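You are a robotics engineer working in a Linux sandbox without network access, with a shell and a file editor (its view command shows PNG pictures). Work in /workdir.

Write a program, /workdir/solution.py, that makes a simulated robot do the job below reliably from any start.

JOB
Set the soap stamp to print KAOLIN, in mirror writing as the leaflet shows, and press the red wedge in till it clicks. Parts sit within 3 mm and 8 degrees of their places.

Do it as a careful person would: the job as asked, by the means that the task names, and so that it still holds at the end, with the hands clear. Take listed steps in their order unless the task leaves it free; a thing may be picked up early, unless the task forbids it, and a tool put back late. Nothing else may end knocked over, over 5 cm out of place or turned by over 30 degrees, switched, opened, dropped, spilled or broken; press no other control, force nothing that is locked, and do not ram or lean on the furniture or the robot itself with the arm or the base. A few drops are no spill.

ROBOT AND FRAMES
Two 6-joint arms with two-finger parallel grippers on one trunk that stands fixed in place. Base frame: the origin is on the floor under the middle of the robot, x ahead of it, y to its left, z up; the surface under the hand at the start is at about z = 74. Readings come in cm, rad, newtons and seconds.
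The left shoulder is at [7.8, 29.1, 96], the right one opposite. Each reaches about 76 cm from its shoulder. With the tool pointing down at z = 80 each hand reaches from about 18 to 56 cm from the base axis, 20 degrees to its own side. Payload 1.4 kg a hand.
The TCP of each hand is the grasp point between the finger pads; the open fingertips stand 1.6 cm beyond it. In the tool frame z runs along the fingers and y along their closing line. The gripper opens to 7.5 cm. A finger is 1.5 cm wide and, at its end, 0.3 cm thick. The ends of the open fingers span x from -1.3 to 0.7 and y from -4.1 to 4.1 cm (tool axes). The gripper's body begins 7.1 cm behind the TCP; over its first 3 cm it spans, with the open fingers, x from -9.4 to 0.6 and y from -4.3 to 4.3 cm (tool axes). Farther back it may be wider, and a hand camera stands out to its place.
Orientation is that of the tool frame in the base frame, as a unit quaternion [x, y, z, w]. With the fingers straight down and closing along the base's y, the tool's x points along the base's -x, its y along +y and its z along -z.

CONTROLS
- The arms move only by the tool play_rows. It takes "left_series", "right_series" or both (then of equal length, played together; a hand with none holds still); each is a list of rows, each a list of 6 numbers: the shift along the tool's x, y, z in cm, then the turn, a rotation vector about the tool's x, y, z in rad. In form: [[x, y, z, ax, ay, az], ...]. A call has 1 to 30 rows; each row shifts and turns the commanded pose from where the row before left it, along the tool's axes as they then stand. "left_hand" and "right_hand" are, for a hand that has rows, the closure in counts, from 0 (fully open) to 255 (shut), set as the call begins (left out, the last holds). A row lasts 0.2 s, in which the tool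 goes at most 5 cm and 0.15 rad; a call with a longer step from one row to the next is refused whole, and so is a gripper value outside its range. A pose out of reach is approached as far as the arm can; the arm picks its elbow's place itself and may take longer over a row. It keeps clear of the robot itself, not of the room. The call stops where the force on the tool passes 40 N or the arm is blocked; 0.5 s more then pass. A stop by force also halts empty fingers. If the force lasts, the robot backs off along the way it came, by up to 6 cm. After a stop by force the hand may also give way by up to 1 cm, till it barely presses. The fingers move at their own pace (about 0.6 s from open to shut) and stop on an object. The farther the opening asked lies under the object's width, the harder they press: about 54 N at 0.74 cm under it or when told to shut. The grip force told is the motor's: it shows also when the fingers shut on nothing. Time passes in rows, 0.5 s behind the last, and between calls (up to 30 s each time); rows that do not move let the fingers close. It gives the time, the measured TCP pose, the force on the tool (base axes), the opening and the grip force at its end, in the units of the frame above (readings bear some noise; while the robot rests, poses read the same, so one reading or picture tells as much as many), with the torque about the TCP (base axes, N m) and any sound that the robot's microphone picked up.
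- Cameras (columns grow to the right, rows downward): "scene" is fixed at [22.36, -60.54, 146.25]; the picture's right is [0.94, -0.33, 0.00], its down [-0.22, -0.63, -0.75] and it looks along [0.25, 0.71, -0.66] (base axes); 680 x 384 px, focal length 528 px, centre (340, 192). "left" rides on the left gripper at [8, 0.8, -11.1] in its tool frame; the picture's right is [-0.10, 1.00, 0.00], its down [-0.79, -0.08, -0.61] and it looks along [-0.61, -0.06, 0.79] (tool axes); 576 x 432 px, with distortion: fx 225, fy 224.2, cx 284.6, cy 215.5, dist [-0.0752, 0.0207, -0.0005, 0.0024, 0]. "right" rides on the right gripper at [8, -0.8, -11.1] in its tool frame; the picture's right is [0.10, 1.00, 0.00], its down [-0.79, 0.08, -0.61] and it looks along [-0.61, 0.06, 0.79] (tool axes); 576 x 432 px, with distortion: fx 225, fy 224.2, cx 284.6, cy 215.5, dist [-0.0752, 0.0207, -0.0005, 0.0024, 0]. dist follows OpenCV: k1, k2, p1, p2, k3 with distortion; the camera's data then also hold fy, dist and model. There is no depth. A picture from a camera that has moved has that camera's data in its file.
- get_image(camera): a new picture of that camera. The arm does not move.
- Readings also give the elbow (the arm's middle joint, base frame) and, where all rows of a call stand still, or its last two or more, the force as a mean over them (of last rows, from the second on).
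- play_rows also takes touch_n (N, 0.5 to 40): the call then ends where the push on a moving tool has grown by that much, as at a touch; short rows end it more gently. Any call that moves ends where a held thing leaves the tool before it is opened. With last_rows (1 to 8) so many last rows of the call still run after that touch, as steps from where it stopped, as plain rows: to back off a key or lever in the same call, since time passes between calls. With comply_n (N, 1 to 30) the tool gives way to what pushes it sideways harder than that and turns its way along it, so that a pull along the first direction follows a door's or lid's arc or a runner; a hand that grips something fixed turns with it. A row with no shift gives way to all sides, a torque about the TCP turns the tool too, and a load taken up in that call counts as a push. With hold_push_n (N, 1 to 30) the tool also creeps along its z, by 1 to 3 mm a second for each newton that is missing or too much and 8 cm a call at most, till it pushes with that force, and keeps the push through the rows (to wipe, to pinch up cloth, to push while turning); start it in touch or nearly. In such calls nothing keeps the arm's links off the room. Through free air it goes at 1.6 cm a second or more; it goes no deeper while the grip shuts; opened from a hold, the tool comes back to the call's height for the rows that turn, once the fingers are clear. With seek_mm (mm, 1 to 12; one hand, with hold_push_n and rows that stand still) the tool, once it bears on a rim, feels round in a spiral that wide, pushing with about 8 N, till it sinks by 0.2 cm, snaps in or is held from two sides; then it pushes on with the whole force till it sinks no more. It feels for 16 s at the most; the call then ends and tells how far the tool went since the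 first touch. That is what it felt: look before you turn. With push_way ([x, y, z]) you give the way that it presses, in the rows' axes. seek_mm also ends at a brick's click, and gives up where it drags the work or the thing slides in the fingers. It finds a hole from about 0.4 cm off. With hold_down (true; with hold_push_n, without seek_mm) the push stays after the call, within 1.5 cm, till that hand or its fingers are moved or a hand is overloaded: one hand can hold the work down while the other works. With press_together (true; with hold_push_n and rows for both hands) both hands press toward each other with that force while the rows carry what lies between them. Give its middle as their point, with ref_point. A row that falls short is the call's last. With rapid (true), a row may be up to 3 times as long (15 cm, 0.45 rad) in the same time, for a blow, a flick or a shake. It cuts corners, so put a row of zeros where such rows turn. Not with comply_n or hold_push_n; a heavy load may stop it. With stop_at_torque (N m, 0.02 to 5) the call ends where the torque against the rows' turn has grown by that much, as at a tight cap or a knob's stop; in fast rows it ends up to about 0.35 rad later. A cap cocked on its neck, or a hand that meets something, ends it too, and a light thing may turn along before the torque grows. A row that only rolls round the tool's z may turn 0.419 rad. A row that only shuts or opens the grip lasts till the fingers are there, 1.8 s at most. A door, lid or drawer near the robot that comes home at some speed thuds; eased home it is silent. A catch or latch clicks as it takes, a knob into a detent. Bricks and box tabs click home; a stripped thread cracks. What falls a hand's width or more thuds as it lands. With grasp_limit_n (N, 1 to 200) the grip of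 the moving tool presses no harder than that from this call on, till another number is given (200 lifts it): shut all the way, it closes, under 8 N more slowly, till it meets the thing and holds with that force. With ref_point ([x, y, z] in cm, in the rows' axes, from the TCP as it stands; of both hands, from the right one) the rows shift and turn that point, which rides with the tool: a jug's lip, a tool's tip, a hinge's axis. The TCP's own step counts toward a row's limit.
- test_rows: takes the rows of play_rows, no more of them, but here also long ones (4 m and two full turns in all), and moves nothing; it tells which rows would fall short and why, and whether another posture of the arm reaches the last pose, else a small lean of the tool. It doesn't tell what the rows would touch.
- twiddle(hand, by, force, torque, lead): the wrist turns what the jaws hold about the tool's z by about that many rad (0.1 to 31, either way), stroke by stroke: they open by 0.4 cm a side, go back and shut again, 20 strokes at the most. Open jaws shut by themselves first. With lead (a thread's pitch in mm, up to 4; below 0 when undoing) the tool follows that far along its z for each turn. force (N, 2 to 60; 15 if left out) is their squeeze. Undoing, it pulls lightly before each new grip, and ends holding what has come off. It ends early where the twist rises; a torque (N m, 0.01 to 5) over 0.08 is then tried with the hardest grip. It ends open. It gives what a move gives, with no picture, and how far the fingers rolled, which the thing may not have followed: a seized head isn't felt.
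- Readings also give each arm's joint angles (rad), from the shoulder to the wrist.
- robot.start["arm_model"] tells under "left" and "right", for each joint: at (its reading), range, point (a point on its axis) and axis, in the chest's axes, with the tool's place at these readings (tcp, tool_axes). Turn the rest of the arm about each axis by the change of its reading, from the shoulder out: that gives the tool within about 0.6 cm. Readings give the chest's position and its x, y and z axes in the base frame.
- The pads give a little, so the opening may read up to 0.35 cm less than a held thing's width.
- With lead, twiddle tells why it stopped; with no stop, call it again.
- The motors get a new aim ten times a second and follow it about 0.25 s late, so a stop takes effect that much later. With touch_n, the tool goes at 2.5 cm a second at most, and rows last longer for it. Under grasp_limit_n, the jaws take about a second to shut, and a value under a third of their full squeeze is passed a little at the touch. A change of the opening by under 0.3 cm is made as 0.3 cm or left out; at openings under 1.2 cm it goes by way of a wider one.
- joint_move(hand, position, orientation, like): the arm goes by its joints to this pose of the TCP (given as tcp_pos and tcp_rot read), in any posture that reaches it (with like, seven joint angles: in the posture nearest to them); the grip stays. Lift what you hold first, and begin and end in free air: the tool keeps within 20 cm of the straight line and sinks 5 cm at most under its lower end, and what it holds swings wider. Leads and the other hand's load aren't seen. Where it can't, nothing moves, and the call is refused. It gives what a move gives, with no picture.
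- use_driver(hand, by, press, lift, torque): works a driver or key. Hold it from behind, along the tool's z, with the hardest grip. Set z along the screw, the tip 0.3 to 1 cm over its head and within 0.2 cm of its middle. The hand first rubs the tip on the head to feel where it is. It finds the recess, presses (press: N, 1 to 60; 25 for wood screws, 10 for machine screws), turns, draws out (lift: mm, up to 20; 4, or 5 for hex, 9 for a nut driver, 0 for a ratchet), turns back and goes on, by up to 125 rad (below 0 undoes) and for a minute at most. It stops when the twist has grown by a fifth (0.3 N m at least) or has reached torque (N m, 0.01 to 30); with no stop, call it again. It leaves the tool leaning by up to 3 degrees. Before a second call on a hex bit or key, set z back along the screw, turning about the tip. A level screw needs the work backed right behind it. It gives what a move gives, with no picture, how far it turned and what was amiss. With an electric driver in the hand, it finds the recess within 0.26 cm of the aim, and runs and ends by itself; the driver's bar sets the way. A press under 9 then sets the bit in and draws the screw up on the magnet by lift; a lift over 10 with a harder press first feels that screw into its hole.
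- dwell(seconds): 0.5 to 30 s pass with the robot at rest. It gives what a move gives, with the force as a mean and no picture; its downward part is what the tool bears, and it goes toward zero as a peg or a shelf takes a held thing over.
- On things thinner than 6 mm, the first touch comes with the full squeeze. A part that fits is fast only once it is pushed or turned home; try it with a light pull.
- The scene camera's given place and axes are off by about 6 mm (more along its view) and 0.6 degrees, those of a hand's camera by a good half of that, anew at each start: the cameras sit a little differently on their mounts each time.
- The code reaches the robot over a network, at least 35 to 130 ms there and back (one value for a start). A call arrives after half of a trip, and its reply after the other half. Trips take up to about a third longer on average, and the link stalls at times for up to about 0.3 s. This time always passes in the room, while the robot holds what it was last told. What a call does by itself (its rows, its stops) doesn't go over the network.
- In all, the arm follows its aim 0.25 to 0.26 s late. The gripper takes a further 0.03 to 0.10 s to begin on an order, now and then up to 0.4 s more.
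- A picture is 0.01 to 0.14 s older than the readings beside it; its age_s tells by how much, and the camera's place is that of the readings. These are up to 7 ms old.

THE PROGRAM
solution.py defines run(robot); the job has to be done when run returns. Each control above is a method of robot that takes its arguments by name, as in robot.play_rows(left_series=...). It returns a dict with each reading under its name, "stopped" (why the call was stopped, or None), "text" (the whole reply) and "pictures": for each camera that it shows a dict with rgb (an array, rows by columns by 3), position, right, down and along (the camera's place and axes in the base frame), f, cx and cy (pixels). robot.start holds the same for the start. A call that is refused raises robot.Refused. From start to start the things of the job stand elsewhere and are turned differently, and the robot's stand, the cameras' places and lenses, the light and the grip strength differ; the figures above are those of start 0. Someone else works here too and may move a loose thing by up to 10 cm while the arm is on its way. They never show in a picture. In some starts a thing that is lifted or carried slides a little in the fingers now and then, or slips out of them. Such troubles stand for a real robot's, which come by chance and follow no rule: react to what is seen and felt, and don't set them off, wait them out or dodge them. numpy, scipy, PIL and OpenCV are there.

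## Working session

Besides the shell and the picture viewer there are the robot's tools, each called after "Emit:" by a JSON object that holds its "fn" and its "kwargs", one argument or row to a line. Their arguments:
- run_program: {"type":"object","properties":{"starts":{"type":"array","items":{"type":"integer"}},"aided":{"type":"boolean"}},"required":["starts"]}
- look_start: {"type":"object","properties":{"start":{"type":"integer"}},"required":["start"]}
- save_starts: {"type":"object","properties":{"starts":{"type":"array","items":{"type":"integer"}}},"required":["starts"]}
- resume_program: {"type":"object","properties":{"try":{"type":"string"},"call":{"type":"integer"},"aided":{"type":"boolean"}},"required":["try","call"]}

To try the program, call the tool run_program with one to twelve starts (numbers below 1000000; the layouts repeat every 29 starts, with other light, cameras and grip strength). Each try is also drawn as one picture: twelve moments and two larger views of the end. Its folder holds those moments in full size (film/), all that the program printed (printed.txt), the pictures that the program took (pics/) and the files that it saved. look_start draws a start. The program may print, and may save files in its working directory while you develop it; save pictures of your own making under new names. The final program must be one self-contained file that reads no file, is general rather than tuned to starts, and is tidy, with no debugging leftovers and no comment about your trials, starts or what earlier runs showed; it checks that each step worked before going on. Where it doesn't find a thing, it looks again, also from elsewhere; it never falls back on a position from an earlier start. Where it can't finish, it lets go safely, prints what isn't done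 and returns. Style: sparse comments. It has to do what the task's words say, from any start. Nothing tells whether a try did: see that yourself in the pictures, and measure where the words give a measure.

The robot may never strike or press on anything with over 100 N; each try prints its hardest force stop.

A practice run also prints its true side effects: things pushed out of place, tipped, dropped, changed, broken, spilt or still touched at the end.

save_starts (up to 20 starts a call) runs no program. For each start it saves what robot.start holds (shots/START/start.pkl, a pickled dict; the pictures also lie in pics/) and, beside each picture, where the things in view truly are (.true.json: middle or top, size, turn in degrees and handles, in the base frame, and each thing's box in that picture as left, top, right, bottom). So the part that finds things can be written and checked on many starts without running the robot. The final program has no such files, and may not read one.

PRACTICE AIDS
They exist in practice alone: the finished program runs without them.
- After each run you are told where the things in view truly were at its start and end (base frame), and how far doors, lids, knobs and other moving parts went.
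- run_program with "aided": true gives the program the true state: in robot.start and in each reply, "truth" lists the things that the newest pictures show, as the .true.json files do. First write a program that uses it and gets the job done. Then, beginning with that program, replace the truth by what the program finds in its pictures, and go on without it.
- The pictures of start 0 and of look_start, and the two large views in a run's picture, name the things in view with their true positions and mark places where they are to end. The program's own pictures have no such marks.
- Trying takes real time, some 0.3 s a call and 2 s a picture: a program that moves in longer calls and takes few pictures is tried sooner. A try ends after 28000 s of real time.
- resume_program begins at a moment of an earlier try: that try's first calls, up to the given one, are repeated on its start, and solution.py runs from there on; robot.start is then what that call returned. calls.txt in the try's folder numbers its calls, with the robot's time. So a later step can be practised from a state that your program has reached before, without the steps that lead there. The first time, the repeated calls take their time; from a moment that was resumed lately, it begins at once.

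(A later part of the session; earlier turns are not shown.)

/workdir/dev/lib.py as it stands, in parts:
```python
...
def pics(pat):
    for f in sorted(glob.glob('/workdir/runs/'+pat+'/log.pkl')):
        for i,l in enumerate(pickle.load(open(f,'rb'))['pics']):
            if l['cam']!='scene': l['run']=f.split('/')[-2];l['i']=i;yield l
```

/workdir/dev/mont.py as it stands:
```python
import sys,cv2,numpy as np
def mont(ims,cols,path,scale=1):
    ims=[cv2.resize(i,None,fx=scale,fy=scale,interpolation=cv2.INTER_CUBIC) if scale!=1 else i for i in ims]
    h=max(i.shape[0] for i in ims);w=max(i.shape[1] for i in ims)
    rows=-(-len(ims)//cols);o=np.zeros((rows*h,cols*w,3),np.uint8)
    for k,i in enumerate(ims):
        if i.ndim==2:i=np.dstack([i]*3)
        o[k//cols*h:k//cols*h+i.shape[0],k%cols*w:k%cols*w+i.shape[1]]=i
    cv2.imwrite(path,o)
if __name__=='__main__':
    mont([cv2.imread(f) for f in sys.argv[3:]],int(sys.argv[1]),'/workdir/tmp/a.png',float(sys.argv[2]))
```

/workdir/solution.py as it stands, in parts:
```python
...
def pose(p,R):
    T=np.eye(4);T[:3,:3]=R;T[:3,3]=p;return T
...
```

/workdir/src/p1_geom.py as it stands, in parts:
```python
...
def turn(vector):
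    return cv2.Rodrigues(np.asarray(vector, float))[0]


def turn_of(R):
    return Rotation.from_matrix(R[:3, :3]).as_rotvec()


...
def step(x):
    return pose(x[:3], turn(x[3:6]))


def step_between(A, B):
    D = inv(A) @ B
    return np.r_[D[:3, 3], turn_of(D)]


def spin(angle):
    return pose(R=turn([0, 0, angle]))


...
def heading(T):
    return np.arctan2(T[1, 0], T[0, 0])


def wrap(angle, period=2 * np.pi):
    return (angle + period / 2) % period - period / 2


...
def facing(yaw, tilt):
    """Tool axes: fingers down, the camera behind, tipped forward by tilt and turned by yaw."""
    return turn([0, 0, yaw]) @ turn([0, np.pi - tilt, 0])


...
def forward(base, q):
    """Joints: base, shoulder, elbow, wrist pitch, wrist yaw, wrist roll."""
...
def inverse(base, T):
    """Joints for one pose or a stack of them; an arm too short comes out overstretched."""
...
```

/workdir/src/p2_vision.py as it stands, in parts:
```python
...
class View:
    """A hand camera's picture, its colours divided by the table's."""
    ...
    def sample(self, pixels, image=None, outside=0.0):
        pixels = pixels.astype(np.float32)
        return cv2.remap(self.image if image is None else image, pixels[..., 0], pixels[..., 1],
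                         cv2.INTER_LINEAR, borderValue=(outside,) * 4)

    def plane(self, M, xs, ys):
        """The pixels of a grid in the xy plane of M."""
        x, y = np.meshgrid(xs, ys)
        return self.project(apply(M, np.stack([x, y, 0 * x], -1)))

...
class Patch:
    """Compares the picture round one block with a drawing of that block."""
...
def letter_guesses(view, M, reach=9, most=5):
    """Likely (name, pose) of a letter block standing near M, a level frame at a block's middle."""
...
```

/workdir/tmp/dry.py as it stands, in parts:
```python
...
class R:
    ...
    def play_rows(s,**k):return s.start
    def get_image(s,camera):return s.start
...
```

```bash
cd /workdir; cat src/p2_vision.py; cat dev/lib.py; cat dev/t1.py
```

```text
# ---------------------------------------------------------------- pictures

class View:
    """A hand camera's picture, its colours divided by the table's."""

    def __init__(self, picture):
        self.focal = np.array([picture["f"], picture.get("fy", picture["f"])])
        self.centre = np.array([picture["cx"], picture["cy"]])
        self.dist = np.array(picture.get("dist", np.zeros(5)), float)
        self.read_pose = pose(picture["position"],
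                              np.array([picture["right"], picture["down"], picture["along"]]).T)
        rgb = picture["rgb"].astype(np.float32) + 2
        self.shape = rgb.shape[:2]
        r, g, b = rgb[:self.shape[0] // 2:3, ::3].reshape(-1, 3).T
        woody = (r > g) & (r < 1.4 * g) & (b < 0.92 * g) & (b > 0.55 * g) & (g > 45)
        if woody.sum() < 50:
            woody[:] = True
        tint = np.array([np.median((r / g)[woody]), 1, np.median((b / g)[woody])])
        self.image = rgb / (tint * np.median(g[woody])).astype(np.float32)
        self.hidden = np.zeros(self.shape, np.uint8)

    def project(self, points):
        depth = np.maximum(points[..., 2], 0.05)
        x, y = np.clip(points[..., 0] / depth, -3, 3), np.clip(points[..., 1] / depth, -3, 3)
        k1, k2, p1, p2, k3 = self.dist
        r = x * x + y * y
        s = 1 + r * (k1 + r * (k2 + r * k3))
        return np.stack([x * s + 2 * p1 * x * y + p2 * (r + 2 * x * x),
                         y * s + p1 * (r + 2 * y * y) + 2 * p2 * x * y], -1) * self.focal + self.centre

    def ray(self, pixel):
        K = np.array([[self.focal[0], 0, self.centre[0]], [0, self.focal[1], self.centre[1]], [0, 0, 1]])
        return np.r_[cv2.undistortPoints(np.array([[pixel]], float), K, self.dist).ravel(), 1]

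    def sample(self, pixels, image=None, outside=0.0):
        pixels = pixels.astype(np.float32)
        return cv2.remap(self.image if image is None else image, pixels[..., 0], pixels[..., 1],
                         cv2.INTER_LINEAR, borderValue=(outside,) * 4)

    def plane(self, M, xs, ys):
        """The pixels of a grid in the xy plane of M."""
        x, y = np.meshgrid(xs, ys)
        return self.project(apply(M, np.stack([x, y, 0 * x], -1)))

    def cover(self, mask, points, grow=0):
        hull = cv2.convexHull(np.round(np.clip(self.project(points), -2000, 2000)).astype(np.int32))
        cv2.fillConvexPoly(mask, hull, 1)
        if grow:
            cv2.polylines(mask, [hull], True, 1, 2 * grow)
        return mask

    def free(self, pixels, mask=None):
        u, v = np.round(pixels[..., 0]).astype(int), np.round(pixels[..., 1]).astype(int)
        inside = (u > 2) & (v > 2) & (u < self.shape[1] - 3) & (v < self.shape[0] - 3)
        mask = self.hidden if mask is None else mask
        return inside & (mask[v * inside, u * inside] == 0)


@dataclass
class Fit:
    pose: np.ndarray
    cost: float
    information: np.ndarray = None
    offset: np.ndarray = None


def solve_step(J, r, prior, moved):
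    information, gradient = J.T @ J, J.T @ r
    return np.linalg.solve(information + prior, gradient - prior @ moved), information, gradient


def settle_fit(M, cost, information, gradient):
    information = information + 1e-2 * np.eye(6)
    return Fit(M, cost, information, np.linalg.solve(information, gradient))


# ---------------------------------------------------------------- blocks in a picture

TEXEL = 0.03
TINTS = {"face": (0.27, 0.32, 0.45), "letter": (1.05, 1.2, 1.3), "flank": (0.55, 0.6, 0.6),
         "ochre": (0.7, 0.55, 0.2), "red": (0.7, 0.22, 0.28)}
COLOUR_AXES = np.array([[0.35, 0.35, 0.35], [0.9, -0.9, 0], [0.35, 0.35, -0.7]], np.float32).T


@lru_cache(None)
def glyph_texture(name):
    x, y = np.meshgrid(np.arange(-25, 26) * TEXEL, np.arange(-35, 36) * TEXEL)
    return np.clip(0.5 - glyph_distance(name, x, y) / (1.5 * TEXEL), 0, 1).astype(np.float32)


class Patch:
    """Compares the picture round one block with a drawing of that block."""

    def __init__(self, view, name, M, margin=6, mask=None):
        self.view = view
        pixels = view.project(apply(M, outline(name)))
        self.low = np.maximum(np.floor(pixels.min(0)).astype(int) - margin, 0)
        high = np.minimum(np.ceil(pixels.max(0)).astype(int) + margin + 1, view.shape[::-1])
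        window = np.s_[self.low[1]:high[1], self.low[0]:high[0]]
        self.image = view.image[window]
        self.open = ((view.hidden if mask is None else mask)[window] == 0).astype(np.float32)
        self.size = self.image.shape[1::-1]
        self.u, self.v = (np.arange(n, dtype=np.float32) for n in self.size)

    def polygon(self, corners):
        edge = np.roll(corners, -1, 0) - corners
        edge /= norm(edge, axis=1, keepdims=True) + 1e-6
        e, c = edge[:, :, None, None], corners[:, :, None, None]
        depth = (self.u - c[:, 0]) * e[:, 1] - (self.v[:, None] - c[:, 1]) * e[:, 0]
        inside = np.clip(depth + 0.5, 0, 1)
        return np.maximum(inside[0] + inside[2] - 1, 0) * np.maximum(inside[1] + inside[3] - 1, 0)

    def glyph(self, name, M, z):
        corners = box_corners((25 * TEXEL, 35 * TEXEL), z, z)[:4]
        pixels = (self.view.project(apply(M, corners)) - self.low) * 3 + 1
        H = cv2.getPerspectiveTransform(np.float32([(0, 0), (50, 0), (50, 70), (0, 70)]), np.float32(pixels))
        return cv2.warpPerspective(glyph_texture(name), H, (3 * self.size[0], 3 * self.size[1]))

    def layers(self, name, M):
        """How much of each pixel every face covers, then the letter's top and its flanks."""
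        corners, faces = solid(name)
        points = apply(M, corners)
        pixels = (self.view.project(points) - self.low).astype(np.float32)
        a, b, c = (points[faces[:, i]] for i in range(3))
        shown = (np.cross(b - a, c - b) * a).sum(1) < 0
        out = np.zeros((*self.size[::-1], len(faces) + 2), np.float32)
        for k in np.flatnonzero(shown):
            out[..., k] = self.polygon(pixels[faces[k]])
        if name != WEDGE and shown[0]:
            top, middle, foot = (self.glyph(name, M, SIZE[name][2] / 2 - RELIEF * k) for k in (0, 0.5, 1))
            whole = cv2.resize(np.maximum(np.maximum(top, middle), foot), self.size, interpolation=cv2.INTER_AREA)
            out *= (1 - whole)[..., None]
            out[..., -2] = cv2.resize(top, self.size, interpolation=cv2.INTER_AREA)
            out[..., -1] = whole - out[..., -2]
        return cv2.GaussianBlur(out, (5, 5), 0.7)

    def explain(self, name, layers, weight):
        """The backdrop and the colours that fit these layers best."""
        body = layers.sum(2)
        around = (body < 0.02).astype(np.float32) + 1e-6
        near, far = (cv2.GaussianBlur(np.dstack([self.image * around[..., None], around]), (0, 0), s)
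                     for s in (1.5, 5))
        mix = near + 0.02 * far
        backdrop = mix[..., :3] / mix[..., 3:]
        n = layers.shape[2]
        tints = ["red"] * n if name == WEDGE else ["face"] + ["ochre"] * (n - 3) + ["letter", "flank"]
        usual = np.array([TINTS[t] for t in tints], np.float32)
        A = layers.reshape(-1, n) * weight.reshape(-1, 1)
        b = (self.image - backdrop * (1 - body)[..., None]).reshape(-1, 3) * weight.reshape(-1, 1)
        guess = A @ usual
        usual = usual * np.clip((guess * b).sum() / ((guess * guess).sum() + 1e-6), 0.2, 2)
        hold = 1.0 + 0.004 * body.sum()
        colours = np.linalg.solve(A.T @ A + hold * np.eye(n), A.T @ b + hold * usual).astype(np.float32)
        return backdrop, colours, usual

    @staticmethod
    def paint(layers, backdrop, colours):
        return layers @ colours + backdrop * (1 - layers.sum(2, keepdims=True))

    def fit(self, name, M, prior, rounds=7):
        start, weight = M, self.open
        pixel = norm(M[:3, 3]) / self.view.focal[0]
        nudges = np.array([0.2, 0.2, 0.2, 0.15, 0.15, 0.15]) * pixel
        for k in range(rounds):
            layers = self.layers(name, M)
            backdrop, colours, usual = self.explain(name, layers, weight)
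            drawn = self.paint(layers, backdrop, colours)
            level = float(usual[0, 0] / TINTS["red" if name == WEDGE else "face"][0])
            error = (self.image - drawn) @ COLOUR_AXES / level
            square = (error ** 2).sum(2)
            weight = self.open / np.sqrt(1 + square / (0.3 if k < 2 else 0.12) ** 2)
            J = np.stack([(self.paint(self.layers(name, M @ step(h * e)), backdrop, colours) - drawn)
                          @ COLOUR_AXES / (h * level) for h, e in zip(nudges, np.eye(6))], -1)
            scale = weight[..., None] / 0.15
            x, information, gradient = solve_step((J * scale[..., None]).reshape(-1, 6).astype(float),
                                                  (error * scale).ravel(), prior, step_between(start, M))
            size = max(norm(x[:3]), norm(x[3:])) / pixel
            if k == rounds - 1 or (size < 0.1 and k > 1):
                break
            M = M @ step(x * min(1, 3 / size))
        body = layers.sum(2) * self.open
        off_colour = ((colours - usual) @ COLOUR_AXES / level)[:, 1:]
        self.total = (self.open * np.log1p(square / 0.1 ** 2)).sum()
        seen = cv2.dilate(body, np.ones((3, 3))) * self.open
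        cost = ((seen * np.minimum(square, 0.3)).sum() + (layers * self.open[..., None]).sum((0, 1))
                @ (off_colour ** 2).sum(1)) / (seen.sum() + 1e-6)
        self.colours, self.level, self.drawn, self.layer_area = colours, level, drawn, layers.sum((0, 1))
        return settle_fit(M, float(np.sqrt(cost)), information, gradient)


LETTER_GRID, LETTER_TURNS = 0.1, deg(np.arange(0, 360, 6))


@lru_cache(None)
def letter_templates():
    axis = np.arange(-11, 12) * LETTER_GRID
    gx, gy = np.meshgrid(axis, axis)
    keys, shapes, masks = [], [], []
    for name, angle in product(STROKES, LETTER_TURNS):
        if name in SYMMETRIC and angle >= np.pi:
            continue
        x, y = gx * np.cos(angle) + gy * np.sin(angle), gy * np.cos(angle) - gx * np.sin(angle)
        mask = ((abs(x) < SIZE[name][0] / 2 - 0.05) & (abs(y) < 0.93)).ravel().astype(float)
        shape = np.clip(0.5 - glyph_distance(name, x, y) / 0.24, 0, 1).ravel()
        shape = (shape - shape @ mask / mask.sum()) * mask
        keys.append((name, angle))
        shapes.append(shape / norm(shape))
        masks.append(mask)
    return keys, np.array(shapes, np.float32), np.array(masks, np.float32)


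def letter_guesses(view, M, reach=9, most=5):
    """Likely (name, pose) of a letter block standing near M, a level frame at a block's middle."""
    keys, shapes, masks = letter_templates()
    axis = np.arange(-11 - reach, 12 + reach) * LETTER_GRID
    top = view.sample(view.plane(M @ pose((0, 0, 1.17)), axis, axis), outside=1.0)[..., 2]
    windows = np.lib.stride_tricks.sliding_window_view(np.ascontiguousarray(top), (23, 23)).reshape(-1, 529)
    count = masks.sum(1)
    spread = np.maximum(windows ** 2 @ masks.T - (windows @ masks.T) ** 2 / count, 0)
    score = windows @ shapes.T / np.sqrt(spread + 0.01 * count)
    guesses = []
    for k in np.argsort(-score.max(0))[:120]:
        name, angle = keys[k]
        if score[:, k].max() < max(0.4, score.max() - 0.2) or len(guesses) == most:
            break
        period = np.pi if name in SYMMETRIC else 2 * np.pi
        if all(name != n or abs(wrap(angle - a, period)) > 0.5 for n, a, _ in guesses):
            row, column = divmod(score[:, k].argmax(), 2 * reach + 1)
            shift = ((column - reach) * LETTER_GRID, (row - reach) * LETTER_GRID, 0)
            guesses.append((name, angle, M @ pose(shift) @ spin(angle)))
    return [(name, guess) for name, _, guess in guesses]
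import glob,pickle,sys,time,json
sys.path.insert(0,'/workdir/dev')
from mont import mont
for _f in sorted(glob.glob('/workdir/src/p*.py')): exec(compile(open(_f).read(),_f,'exec'))
np.set_printoptions(precision=3,suppress=True,linewidth=170)
def short(n): return 'wedge' if 'wedge' in n else 'holder' if n=='stamp holder' else n.split()[1].upper() if n.startswith('letter') else None
def truth_poses(tr):
    o={}
    for t in tr or []:
        n=short(t['name'])
        if n:o[n]=pose([*t['centre'][:2],74 if n=='holder' else 74+SIZE[n][2]/2])@spin(deg(t['yaw']))
    return o
def show(im): return np.clip(im*np.array([185,155,110.]),0,255).astype(np.uint8)[...,::-1]
def pics(pat):
    for f in sorted(glob.glob('/workdir/runs/'+pat+'/log.pkl')):
        for i,l in enumerate(pickle.load(open(f,'rb'))['pics']):
            if l['cam']!='scene': l['run']=f.split('/')[-2];l['i']=i;yield l
from lib import *
o=[];S=[]
prior=np.diag(1/np.array([1,1,.6,.05,.05,.5])**2)
for l in list(pics('005*'))+list(pics('009*')):
    v=View(l['pic'])
    for n,B in truth_poses(l['truth']).items():
        if n=='holder':continue
        M=inv(v.read_pose)@B;u=v.project(M[:3,3])
        if not(30<u[1]<150 and 40<u[0]<530 and norm(M[:3,3])<19):continue
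        if n==WEDGE:
            ax=np.arange(-2.5,2.5,.1);a=v.sample(v.plane(M,ax,ax));m=(a[...,0]>1.6*a[...,1])
            if m.sum()<50:continue
            ys,xs=np.nonzero(m);G=[(n,M@pose((ax[xs].mean(),ax[ys].mean(),0)))]
        else: G=[g for g in letter_guesses(v,M,reach=20,most=8) if g[0]==n]
        if not G:print('none',n,l['run'],l['i']);continue
        t=time.time();P=Patch(v,n,G[0][1]);f=P.fit(n,G[0][1],prior,12)
        S.append((l['pic'],n,f.pose,f.cost))
        if len(S)%4==0:
            print(n,round(f.cost,3),round(time.time()-t,3),np.sqrt(np.diag(inv(f.information))),round(P.level,2))
            o.append(cv2.resize(np.vstack([show(P.image),show(P.drawn),show(.7+2*(P.image-P.drawn))]),(150,450),interpolation=cv2.INTER_CUBIC))
pickle.dump(S,open('tmp/close.pkl','wb'));print(len(S))
mont(o[:24],12,'tmp/a.png')
```

```bash
cd /workdir; cat dev/xlib.py; cat dev/e5.py; cat dev/mont.py
```

```text
import numpy as np, pickle, cv2, time
from scipy.spatial.transform import Rotation as Rot
np.set_printoptions(precision=3,suppress=True,linewidth=170)
def pose(p,R):
    T=np.eye(4);T[:3,:3]=R;T[:3,3]=p;return T
def rv(v): return Rot.from_rotvec(v).as_matrix()
def down(yaw=0,tilt=0):
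    return rv([0,0,np.radians(yaw)])@np.diag([-1.,1,-1])@rv([0,-np.radians(tilt),0])
BASE={'left':np.array([6.,30,96]),'right':np.array([6.,-30,96])}
L1,L2,A2=26.4,np.hypot(24.5,6),np.arctan2(6,24.5)
LO=np.array([-2.5,-1.53,0.3,-1.53,-1.53,-2.05]);HI=np.array([2.5,2.05,3.05,1.53,1.53,2.05])
def fk(h,q):
    Rz=rv([0,0,q[0]]);a=q[1]+q[2]-A2
    P=np.array([2+L1*np.sin(q[1])+L2*np.sin(a),0,L1*np.cos(q[1])+L2*np.cos(a)])
    R=rv([0,q[1]+q[2]+q[3],0]);W=P+7.405*R[:,2]
    R=R@rv([q[4],0,0])@rv([0,0,q[5]])
    return pose(BASE[h]+Rz@(W+R@[4.4,0,16.62]),Rz@R)
def ik(h,T):
    R=T[:3,:3];W=T[:3,3]-R@[4.4,0,16.62]-BASE[h]
    az=np.arctan2(W[1],W[0]);Rz=rv([0,0,-az]);R=Rz@R;W=Rz@W
    p=np.arctan2(R[0,2],R[2,2])%(2*np.pi);y=-np.arcsin(R[1,2]);ro=np.arctan2(R[1,0],R[1,1])
    r,z=W[0]-7.405*np.sin(p)-2,W[2]-7.405*np.cos(p)
    c=(r*r+z*z-L1*L1-L2*L2)/(2*L1*L2)
    if abs(c)>1:return None
    e=np.arccos(c);s=np.arctan2(r,z)-np.arctan2(L2*np.sin(e),L1+L2*c)
    return np.array([az,s,e+A2,p-s-e-A2,y,ro])
def ok(q,m=0): return q is not None and (q>LO+m).all() and (q<HI-m).all()
def qread(h,r):
    j=r[h+'_joint angles'];s=-1 if h=='left' else 1
    return np.array([s*j[0],j[1],j[3],j[4],s*(j[5]-np.pi/2),s*j[6]])
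def camT(p): return pose(p['position'],np.array([p['right'],p['down'],p['along']]).T)
class X:
    def __init__(s,robot):
        s.r=robot;s.last=robot.start;s.log=[];s.moves=[]
        s.cmd={h:s.meas(h) for h in('left','right')}
    def meas(s,h): return pose(s.last[h+'_tcp_pos'],Rot.from_quat(s.last[h+'_tcp_rot']).as_matrix())
    def rows(s,A,B,step=3,astep=.12):
        d=B[:3,3]-A[:3,3];w=Rot.from_matrix(A[:3,:3].T@B[:3,:3]).as_rotvec()
        n=int(max(1,np.ceil(np.linalg.norm(d)/step),np.ceil(np.linalg.norm(w)/astep)))
        return [[*map(float,(A[:3,:3]@rv(w*i/n)).T@d/n),*map(float,w/n)] for i in range(n)]
    def go(s,h,T,step=3,hand=None,quiet=False,tail=0,**k):
        Ts=T if isinstance(T,list) else [T]
        rows=[];A=s.cmd[h]
        for T in Ts: rows+=s.rows(A,T,step);A=T
        rows+=[[0]*6]*tail
        if hand is not None:k[h+'_hand']=hand
        while rows:
            s.last=s.r.play_rows(**{h+'_series':rows[:30]},**k);rows=rows[30:]
        s.cmd[h]=T
        M=s.meas(h);q=ik(h,T)
        s.moves.append((h,T,{a:b for a,b in s.last.items() if a not in('truth','pictures')}))
        if not quiet:print(h,'t',s.last['time_s'],'err',M[:3,3]-T[:3,3],'dq',None if q is None else (1000*(qread(h,s.last)-q)).round(),'F',s.last[h+'_wrist_force'],'w',s.last[h+'_gripper_width'],s.last['stopped'])
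        return s.last
    def pic(s,c,tag=''):
        r=s.r.get_image(camera=c);s.log.append(dict(tag=tag,cam=c,pic=r['pictures'][c],truth=r.get('truth'),state={a:b for a,b in s.last.items() if a not in('truth','pictures')},cmd=dict(s.cmd)));return r
    def save(s): pickle.dump(dict(pics=s.log,moves=s.moves),open('log.pkl','wb'))
def jpath(h,A,B,lift=0):
    a,b=ik(h,A),ik(h,B);n=int(np.abs(b-a).max()/.1)+1
    o=[]
    for i in range(1,n+1):
        T=fk(h,a+(b-a)*i/n);z=A[2,3]+(B[2,3]-A[2,3])*i/n+lift*np.sin(np.pi*i/n);T[2,3]=max(T[2,3],z);o.append(T)
    return o
def extra(r): return [l for l in r['text'].split('\n') if not l.startswith(('left_','right_','time','chest')) and 'joints allow' not in l]
HP=np.array([[0,y,1.2,.6] for y in(-2,2)]+[[x,y,z,r] for y in(-3.5,3.5) for x,z,r in((-1.5,-2,2),(-2,-6,3),(-7,-6.5,2.7))]+[[-4.4,0,z,4.6] for z in(-11,-16,-21,-25)]+[[8,0,-11.1,2.6],[4,0,-12,1.6]])
def clear(T,tr):
    P=HP[:,:3]@T[:3,:3].T+T[:3,3];r=HP[:,3]
    e=tr['off']
    d=(P[:,2]-r-78.3).min()+1.
    for x,y,R,top in((53.3,-26,2.9,86),(47.3,47.5,2,92),(66.3,-36,2,92),(47.3,33,2.4,78.5),(56.3,31.5,2.5,79.5),(64.8,31.5,2.5,79.5),(55,-50,7,92)):
        d=min(d,(np.hypot(np.maximum(np.hypot(P[:,0]-x-e[0],P[:,1]-y-e[1])-R,0),np.maximum(P[:,2]-top,0))-r).min()-1.5)
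    d=min(d,((66+e[0]+(P[:,2]-74)*.55-P[:,0])-r).min(),np.maximum(P[:,0]-r-15,P[:,2]-r-94).min())
    return d
def reach(h,T):
    return ok(ik(h,T),.06)
def high(h,T):
    for dz in(94,):
        for back in np.arange(0,20,1.):
            for t in np.arange(0,.9,.05):
                U=T.copy();U[2,3]=max(dz,T[2,3]);d=U[:3,3]-BASE[h];d[2]=0;d/=np.linalg.norm(d)
                U[:3,3]-=back*d;U[:3,:3]=rv(t*np.cross(d,[0,0,1.]))@U[:3,:3]
                if reach(h,U):return U
def run(robot):
    x=X(robot);rng=np.random.default_rng(int(abs(robot.start['left_tcp_pos'][0]*100)))
    tr={t['name']:t for t in robot.start['truth']}
    tr['off']=np.array(tr['mould tube']['centre'][:2])-[53.3,-26]
    park={h:pose([26,s*38,98],down(0,10)) for h,s in(('left',1),('right',-1))}
    for h in park:x.go(h,jpath(h,x.cmd[h],park[h]),hand=150);
    def visit(h,T,tag):
        U=high(h,T)
        if U is None:return False
        cur=high(h,x.cmd[h])
        path=jpath(h,x.cmd[h],cur)+jpath(h,cur,U)+jpath(h,U,T)
        if min(clear(P,tr) for P in path)<0 or not all(ok(ik(h,P)) for P in path):return False
        x.go(h,path,quiet=True,tail=2)
        if extra(x.last):print(extra(x.last));raise SystemExit
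        x.pic(h,tag);return True
    try:
      for h,s in(('left',1),('right',-1)):
        x.pic(h,'park')
        for p,yaw,tilt in(([32,20,96],-25,5),([32,0,96],-45,5),([46,22,96],-10,20),([44,0,96],-25,20),([56,12,95],-20,32)):
            visit(h,pose([p[0],s*p[1],p[2]],down(s*yaw,tilt)),'survey')
        names=[n for n in tr if 'letter' in n or 'wedge' in n]+['stamp holder']*5
        for n in names:
            c=np.array(tr[n]['centre'])
            for _ in range(60):
                R=down(rng.uniform(-150,150),rng.uniform(-10,40))
                p=c+[0,0,1.]-R@[rng.uniform(0,3.5),0,rng.uniform(3.5,7)]
                T=pose(p,R)
                if reach(h,T) and clear(T,tr)>0 and p[2]>80 and visit(h,T,n):break
        U=high(h,x.cmd[h]);x.go(h,jpath(h,x.cmd[h],U)+jpath(h,U,park[h]),quiet=True)
    except SystemExit: pass
    x.save();print(len(x.log))
import sys,cv2,numpy as np
def mont(ims,cols,path,scale=1):
    ims=[cv2.resize(i,None,fx=scale,fy=scale,interpolation=cv2.INTER_CUBIC) if scale!=1 else i for i in ims]
    h=max(i.shape[0] for i in ims);w=max(i.shape[1] for i in ims)
    rows=-(-len(ims)//cols);o=np.zeros((rows*h,cols*w,3),np.uint8)
    for k,i in enumerate(ims):
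        if i.ndim==2:i=np.dstack([i]*3)
        o[k//cols*h:k//cols*h+i.shape[0],k%cols*w:k%cols*w+i.shape[1]]=i
    cv2.imwrite(path,o)
if __name__=='__main__':
    mont([cv2.imread(f) for f in sys.argv[3:]],int(sys.argv[1]),'/workdir/tmp/a.png',float(sys.argv[2]))
```

```bash
cd /workdir; python dev/mont.py 2 1 start0/pics/000_scene.png start0/pics/000_left.png start0/pics/000_right.png; cat start0/pics/000_left.json; python - <<'E'
import json
for t in json.load(open('/workdir/shots/0/pics/000_scene.true.json')): print(t) if 'letter' in t['name'] or 'holder' in t['name'] or 'wedge' in t['name'] else print(t['name'])
E
```

```text
{"position": [22.07, 15.39, 110.69], "right": [0.1039, 0.9945, -0.0128], "down": [0.7895, -0.0746, 0.6093], "along": [0.605, -0.0734, -0.7929], "f": 225.0, "cx": 284.6, "cy": 215.5, "fy": 224.2, "dist": [-0.0752, 0.0207, -0.0005, 0.0024, 0], "model": "radial", "age_s": 0.028}Traceback (most recent call last):
  File "<stdin>", line 2, in <module>
TypeError: string indices must be integers, not 'str'
```

View /workdir/tmp/a.png

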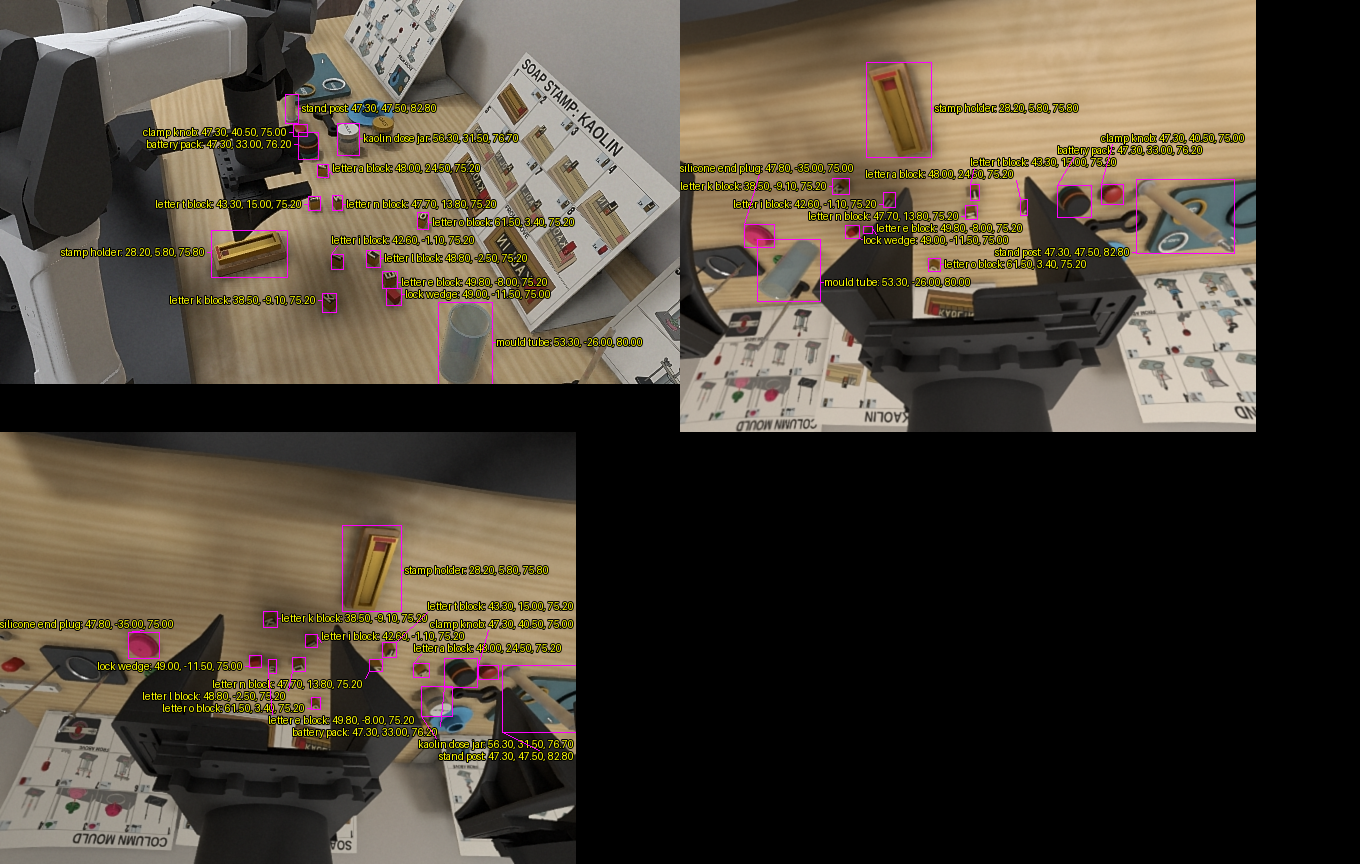

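```bash
cd /workdir; python - <<'E'
import json
d=json.load(open('/workdir/shots/0/pics/000_scene.true.json'))
print(d.keys())
for k in d: 
    if isinstance(d[k],list): 
        for t in d[k][:4]: print(k,t)
    else: print(k,d[k])
E
cat runs/009_start20/printed.txt | tail -30; ls runs/009_start20
cat > dev/v1.py <<'E'
from lib import *
o=[]
for l in pics('005*'):
    o.append(l['pic']['rgb'][:260,100:480,::-1])
mont(o[:12],4,'tmp/a.png')
E
python dev/v1.py
```

```text
dict_keys(['time_s', 'things'])
time_s 0.0
things {'name': 'stamp holder', 'centre': [28.2, 5.8, 75.8], 'size': [12.6, 5.2, 3.6], 'yaw': -178.0, 'tilt': 0, 'foot_top_z': [74.0, 77.6], 'box': [211, 230, 287, 277]}
things {'name': 'letter n block', 'centre': [47.7, 13.8, 75.2], 'size': [1.4, 2.0, 2.4], 'yaw': -176.0, 'tilt': 0, 'foot_top_z': [74.0, 76.4], 'box': [332, 195, 342, 210]}
things {'name': 'letter i block', 'centre': [42.6, -1.1, 75.2], 'size': [1.0, 2.0, 2.4], 'yaw': 41.0, 'tilt': 0, 'foot_top_z': [74.0, 76.4], 'box': [331, 254, 343, 269]}
things {'name': 'letter l block', 'centre': [48.8, -2.5, 75.2], 'size': [1.4, 2.0, 2.4], 'yaw': -149.0, 'tilt': 0, 'foot_top_z': [74.0, 76.4], 'box': [366, 250, 380, 267]}
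left t 2.0 err [-0.06 -0.04  0.14] dq [-10.  16. -16.  18. -19. -33.] F [1.2, -0.1, 1.5] w 3.05 None
right t 5.8 err [ 0.05  0.1  -0.28] dq [11. 19. -4.  2. 17. 34.] F [1.3, -0.3, 0.9] w 3.05 None
38
calls.txt
film
film.png
log.pkl
pics
printed.txt
solution.py
```

View /workdir/tmp/a.png

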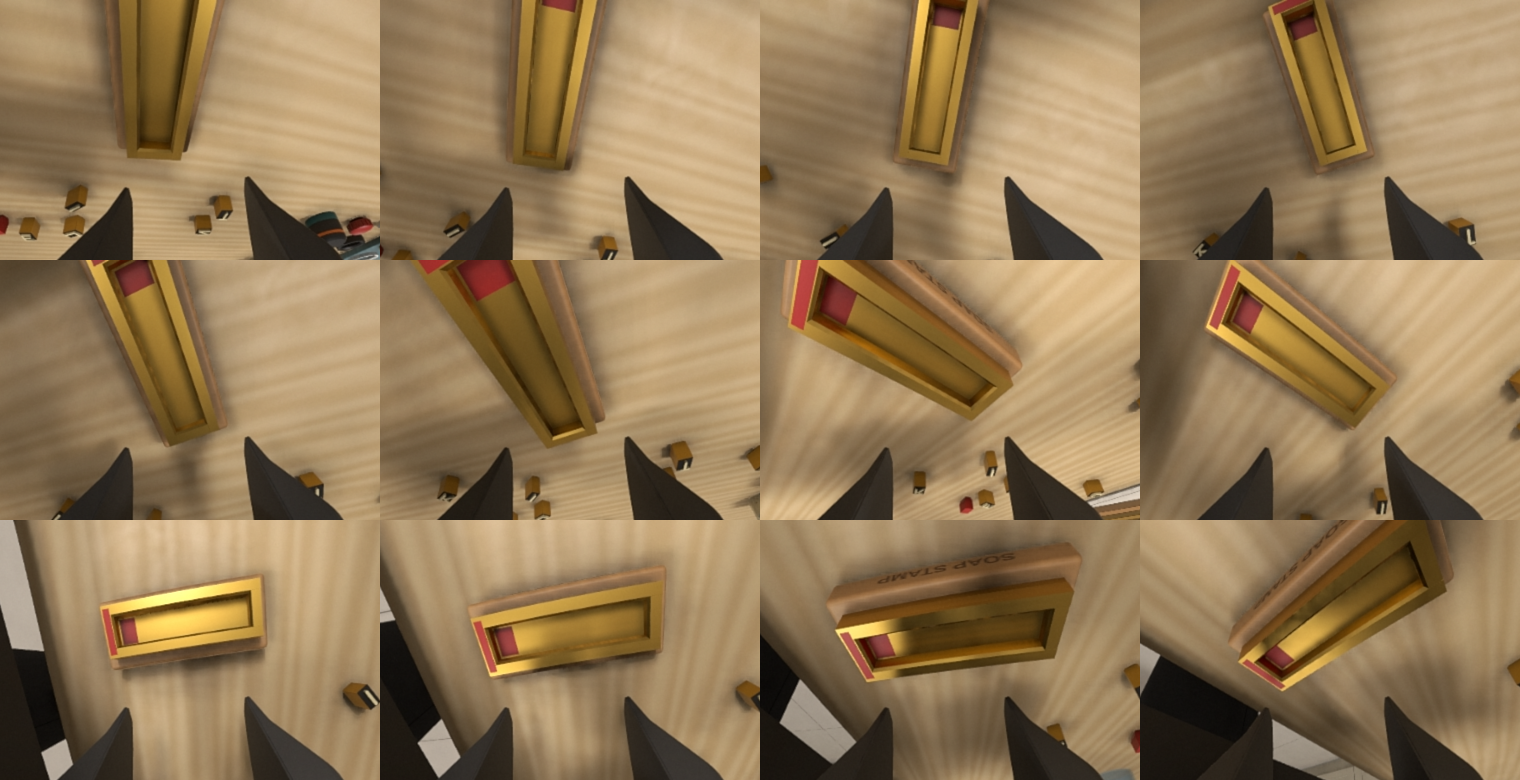

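```bash
cd /workdir; cat > dev/mk.sh <<'E'
#!/bin/bash
# usage: mk.sh extra-files...   builds solution.py from src + extras
cd /workdir; cat src/p*.py "$@" > solution.py
E
chmod +x dev/mk.sh
cat > dev/ylib.py <<'E'

import pickle
np.set_printoptions(precision=2,suppress=True,linewidth=170)
BASE={'left':np.array([6.,30,96]),'right':np.array([6.,-30,96])}
BAND=np.array([10,24,20,17,17,15])*1e-3
GRAV=np.array([0,10,-8,7,0,0])*1e-3
def short(n): return 'wedge' if 'wedge' in n else 'holder' if n=='stamp holder' else n.split()[1].upper() if n.startswith('letter') else None
def tposes(tr):
    return {short(t['name']):pose([*t['centre'][:2],74 if short(t['name'])=='holder' else t['centre'][2]])@spin(deg(t['yaw'])) for t in tr or [] if short(t['name'])}
def tline(tr,names): return ' | '.join('%s %s y%s t%s'%(short(t['name']),t['centre'],t['yaw'],t['tilt']) for t in tr if short(t['name']) in names)
LOG=[]
class A:
    def __init__(s,robot,h):
        s.r,s.h,s.b=robot,h,BASE[h];s.last=robot.start;s.cmd=s.meas();s.bias=-GRAV.copy()
    def meas(s): return pose(s.last[s.h+'_tcp_pos'],Rotation.from_quat(s.last[s.h+'_tcp_rot']).as_matrix())
    def q(s): return inverse(s.b,s.meas())
    def play(s,Ts,hand=None,**k):
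        rows=[];P=s.cmd
        for T in Ts:
            d=step_between(P,T);n=int(max(1,np.ceil(norm(d[:3])/4),np.ceil(norm(d[3:])/.13)))
            for i in range(n):
                Q=P@step(step_between(P,T)/(n-i));rows.append([float(v) for v in step_between(P,Q)]);P=Q
        if hand is not None:k[s.h+'_hand']=hand
        while rows:
            s.last=s.r.play_rows(**{s.h+'_series':rows[:30]},**k);rows=rows[30:]
            ex=s.extra()
            if ex:print('  TEXT',ex)
        s.cmd=P;return s.last
    def extra(s): return [l for l in s.last['text'].split('\n') if not l.startswith(('left_','right_','time','chest','truth')) and 'joints allow' not in l]
    def travel(s,T,hand=None):
        a,b=inverse(s.b,s.cmd),inverse(s.b,T);n=int(abs(b-a).max()/.08)+1
        s.play([forward(s.b,a+(b-a)*i/n) for i in range(1,n+1)]+[T],hand)
    def approach(s,T,rise=1.5,beyond=0,**k):
        q=inverse(s.b,T);up=inverse(s.b,pose((0,0,1))@T)-q
        sg=np.where(abs(up)>2e-3,-np.sign(up),1)
        sg[0]=1
        b=sg*BAND
        z=np.r_[np.arange(rise,-beyond-1e-6,-.5)]
        if z[-1]>-beyond+1e-6:z=np.r_[z,-beyond]
        Q=[inverse(s.b,pose((0,0,h))@T)+s.bias for h in z]
        path=[Q[0]-2.5*b,Q[0]-2.5*b,Q[0]-b,Q[0],Q[0]+b]+[u+b for u in Q[1:]]+[Q[-1]+b]*2
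        s.play([forward(s.b,u) for u in path],**k)
        return q-s.q()
    def settle(s,T,rise=1.5,tol=.05,n=4):
        for i in range(n):
            e=s.approach(T,rise);s.bias+=e*(1 if i==0 else .7)
            d=s.meas()[:3,3]-T[:3,3]
            print('  settle',d,(e*1000).round(),'bias',(s.bias*1000).round())
            if norm(d[:2])<tol and abs(d[2])<2*tol:break
    def pic(s,tag=''):
        r=s.r.get_image(camera=s.h);p=r['pictures'][s.h];s.truth=r.get('truth')
        LOG.append(dict(tag=tag,cam=s.h,pic=p,truth=s.truth,state={a:b for a,b in s.last.items() if a not in('truth','pictures')},cmd=s.cmd))
        return View(p)
    def F(s): return 'F %s w %s g %s t %s stop %s'%(s.last[s.h+'_wrist_force'],s.last[s.h+'_gripper_width'],s.last[s.h+'_grasp_force'],s.last['time_s'],s.last['stopped'])
PRIOR=np.diag(1/np.array([1,1,.6,.05,.05,.5])**2)
def see(a,n,B,reach=20):
    v=a.pic(n);M=inv(v.read_pose)@B
    if n==WEDGE:
        ax=np.arange(-2.,2.,.1);im=v.sample(v.plane(M,ax,ax));m=(im[...,0]>1.6*im[...,1]);ys,xs=np.nonzero(m);G=M@pose((ax[xs].mean(),ax[ys].mean(),0))
    else:
        G=[g[1] for g in letter_guesses(v,M,reach=reach,most=8) if g[0]==n][0]
        if n in SYMMETRIC and (M[:3,0]@G[:3,0])<0:G=G@spin(np.pi)
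    f=Patch(v,n,G).fit(n,G,PRIOR,12);print('  see',n,round(f.cost,3))
    return v.read_pose@f.pose
def save(): pickle.dump(dict(pics=LOG,moves=[]),open('log.pkl','wb'))
E
cat > dev/e6.py <<'E'
def run(robot):
  try:
    a=A(robot,'left');o=A(robot,'right');o.travel(pose([26,-38,98],facing(0,.17)))
    tp=tposes(robot.start['truth']);H=tp['holder']
    x=-CHANNEL_HALF
    for n in ('N','I','L'):
        B=tp[n];w=SIZE[n][0]
        if n in SYMMETRIC and B[0,0]>0:B=B@spin(np.pi)
        G=pose((0,0,1.6+.1),facing(np.pi,0))   # tool in block
        a.travel(pose((0,0,12))@B@G,hand=120)
        a.settle(pose((0,0,4))@B@G@pose((-1,0,0)),tol=.2)
        B=see(a,n,B);print('seen',B[:3,3],np.degrees(turn_of(B)))
        a.settle(pose((0,0,1.8))@B@G,tol=.1)
        B=see(a,n,B,8);print('seen',B[:3,3],np.degrees(turn_of(B)))
        a.settle(B@G,tol=.05)
        a.pic('open');print(tline(a.truth,[n]))
        a.play([a.cmd]*6,hand=255,grasp_limit_n=15);print('shut',a.F(),a.meas()[:3,3]-(B@G)[:3,3]);a.pic('shut');print(tline(a.truth,[n]))
        a.play([pose((0,0,8))@a.cmd]);a.pic('up');print('up',a.F(),tline(a.truth,[n]))
        S=H@pose((x+w/2+.25,0,RIM+1.2+.3));x+=w
        T=S@G
        a.travel(pose((0,0,5))@T)
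        a.settle(pose((0,0,1.5))@T,tol=.2);a.pic('over');print(tline(a.truth,[n,'holder']))
        for k in range(3):
            now=tposes(a.truth)[n];M=a.meas()
            dy=wrap(heading(S)-heading(now),np.pi)
            T=pose(M[:3,3]+S[:3,3]-now[:3,3],turn([0,0,dy])@M[:3,:3])
            a.settle(T);a.pic('hover');print('hover',tline(a.truth,[n,'holder']),'want',S[:3,3])
        a.approach(T,beyond=1.3);a.pic('in');print('in',a.F(),a.meas()[:3,3]-T[:3,3],tline(a.truth,[n,'holder']))
        for k in range(3):
            a.play([pose(-.3*H[:3,0])@a.cmd]*2);a.pic('slide');print('slide',a.F(),a.meas()[:3,3]-T[:3,3],tline(a.truth,[n,'holder']))
        a.play([a.cmd]*4,hand=160);a.pic('rel');print('rel',a.F(),a.meas()[:3,3]-T[:3,3],tline(a.truth,[n,'holder']))
        a.play([pose((0,0,8))@a.cmd]);a.pic('after');print('after',tline(a.truth,ORDER+('holder',)))
        H=tposes(a.truth)['holder']
  finally: save()
E
dev/mk.sh dev/ylib.py dev/e6.py; python - <<'E'
import pickle
s=pickle.load(open('/workdir/shots/0/start.pkl','rb'));print(s.keys())
E
```

```text
dict_keys(['stopped', 'text', 'time_s', 'left_tcp_pos', 'left_tcp_rot', 'left_wrist_force', 'left_torque', 'left_gripper_width', 'left_grasp_force', 'left_joint angles', 'left_elbow', 'right_tcp_pos', 'right_tcp_rot', 'right_wrist_force', 'right_torque', 'right_gripper_width', 'right_grasp_force', 'right_joint angles', 'right_elbow', 'chest position', 'chest axes', 'pictures', 'arm_model'])
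```

Emit:
{"fn": "run_program", "kwargs": {
  "starts": [0],
  "aided": true
}}

```text
start 0: the program crashed; ended at 155 s after 96 calls; force stops 0; side effects: none; picture: runs/010_start0/film.png
truly, at the start (base frame, cm): stamp holder middle [28.2, 5.8, 75.8], turned -178.0 degrees; letter n block middle [47.7, 13.8, 75.2], turned -176.0 degrees; letter i block middle [42.6, -1.1, 75.2], turned 41.0 degrees; letter l block middle [48.8, -2.5, 75.2], turned -149.0 degrees; letter o block middle [61.5, 3.4, 75.2], turned -46.0 degrees; letter a block middle [48.0, 24.5, 75.2], turned 64.0 degrees; letter k block middle [38.5, -9.1, 75.2], turned -153.0 degrees; lock wedge middle [49.0, -11.5, 75.0], turned -163.0 degrees; letter t block middle [43.3, 15.0, 75.2], turned -90.0 degrees; letter e block middle [49.8, -8.0, 75.2], turned -90.0 degrees; battery pack middle [47.3, 33.0, 76.2], turned -90.0 degrees; mould tube middle [53.3, -26.0, 80.0], turned -90.0 degrees; kaolin dose jar middle [56.3, 31.5, 76.7], turned -90.0 degrees; clamp knob middle [47.3, 40.5, 75.0], turned -90.0 degrees; stand post middle [47.3, 47.5, 82.8], turned -90.0 degrees; silicone end plug middle [47.8, -35.0, 75.0], turned -90.0 degrees
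truly, at the end (base frame, cm): stamp holder middle [27.2, 6.2, 75.8], turned -172.0 degrees; letter n block middle [31.2, 6.8, 77.9], turned -172.0 degrees; letter i block middle [29.3, 6.5, 77.9], turned 8.0 degrees; letter l block middle [48.8, -2.5, 75.2], turned -149.0 degrees; letter o block middle [61.5, 3.4, 75.2], turned -46.0 degrees; letter a block middle [48.0, 24.5, 75.2], turned 64.0 degrees; letter k block middle [38.5, -9.1, 75.2], turned -153.0 degrees; lock wedge middle [49.0, -11.5, 75.0], turned -163.0 degrees; silicone end plug middle [47.8, -35.0, 75.0], turned -90.0 degrees; mould tube middle [53.3, -26.0, 80.0], turned -90.0 degrees; column mould base middle [54.8, -50.0, 82.5], turned -90.0 degrees; flower screen middle [56.8, -35.0, 75.1], turned -90.0 degrees; letter t block middle [43.3, 15.0, 75.2], turned -90.0 degrees; letter e block middle [49.8, -8.0, 75.2], turned -90.0 degrees; pull rod middle [66.3, -36.0, 83.0], turned -90.0 degrees
 as far as the arm can: row 19 (row 19: joint 4 at its end (1 is at the shoulder); short by 2.1 cm and 0.0 rad)']
  settle [-6.    3.91 -1.75] [  -4.  393. -828.  440.   -4.   -7.] bias [  -9.  391. -850.  456.   -4.  -13.]
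  settle [-10.66   6.68  -2.57] [    1.   568. -1199.   598.     3.     3.] bias [   -9.   788. -1689.   875.    -2.   -11.]
  settle [-20.8   13.05  -4.66] [   -3.   900. -1907.   999.    -3.     1.] bias [  -10.  1418. -3024.  1574.    -4.   -10.]
  TEXT ["left hand out of reach, approached as far as the arm can: row 2 (row 2: the arm would meet the robot's body; short by 2.2 cm and 0.017 rad)"]
  settle [-22.34  14.13  -5.03] [   -8.  1011. -2118.  1210.    -5.     5.] bias [  -16.  2126. -4506.  2421.    -8.    -7.]
  see L 0.198
seen [50.13 -1.96 75.56] [ 9.26  3.57 98.84]
  TEXT ["left hand out of reach, approached as far as the arm can: row 1 (row 1: the arm would meet the robot's body; short by 2.7 cm and 0.122 rad)"]
  settle [-23.02  14.19  -3.17] [ -114.  1066. -2117.  1299.    43.  1856.] bias [ -130.  3191. -6623.  3720.    35.  1849.]
  TEXT ["left hand out of reach, approached as far as the arm can: row 1 (row 1: the arm would meet the robot's body; short by 1.2 cm and 0.122 rad)"]
  settle [-23.03  14.19  -3.17] [ -114.  1066. -2117.  1299.    43.  1857.] bias [ -209.  3937. -8105.  4630.    66.  3149.]
  TEXT ["left hand out of reach, approached as far as the arm can: row 1 (row 1: the arm would meet the robot's body; short by 1.6 cm and 0.122 rad)"]
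  settle [-23.03  14.19  -3.17] [ -114.  1066. -2117.  1299.    43.  1857.] bias [ -289.  4683. -9587.  5539.    96.  4449.]
  TEXT ['left hand out of reach, approached as far as the arm can: row 11 (row 11: joint 4 at its end (1 is at the shoulder); short by 1.7 cm and 0.07 rad)']
  settle [-32.72   0.75  22.46] [ 544. 1088. -989.   83.  170. 1267.] bias [    92.   5445. -10279.   5597.    215.   5336.]
Traceback (most recent call last):
  File "solution.py", line 492, in run
    B=see(a,n,B,8);print('seen',B[:3,3],np.degrees(turn_of(B)))
  File "solution.py", line 474, in see
    G=[g[1] for g in letter_guesses(v,M,reach=reach,most=8) if g[0]==n][0]
      ~~~~~~~~~~~~~~~~~~~~~~~~~~~~~~~~~~~~~~~~~~~~~~~~~~~~~~~~~~~~~~~~~^^^
IndexError: list index out of range
```

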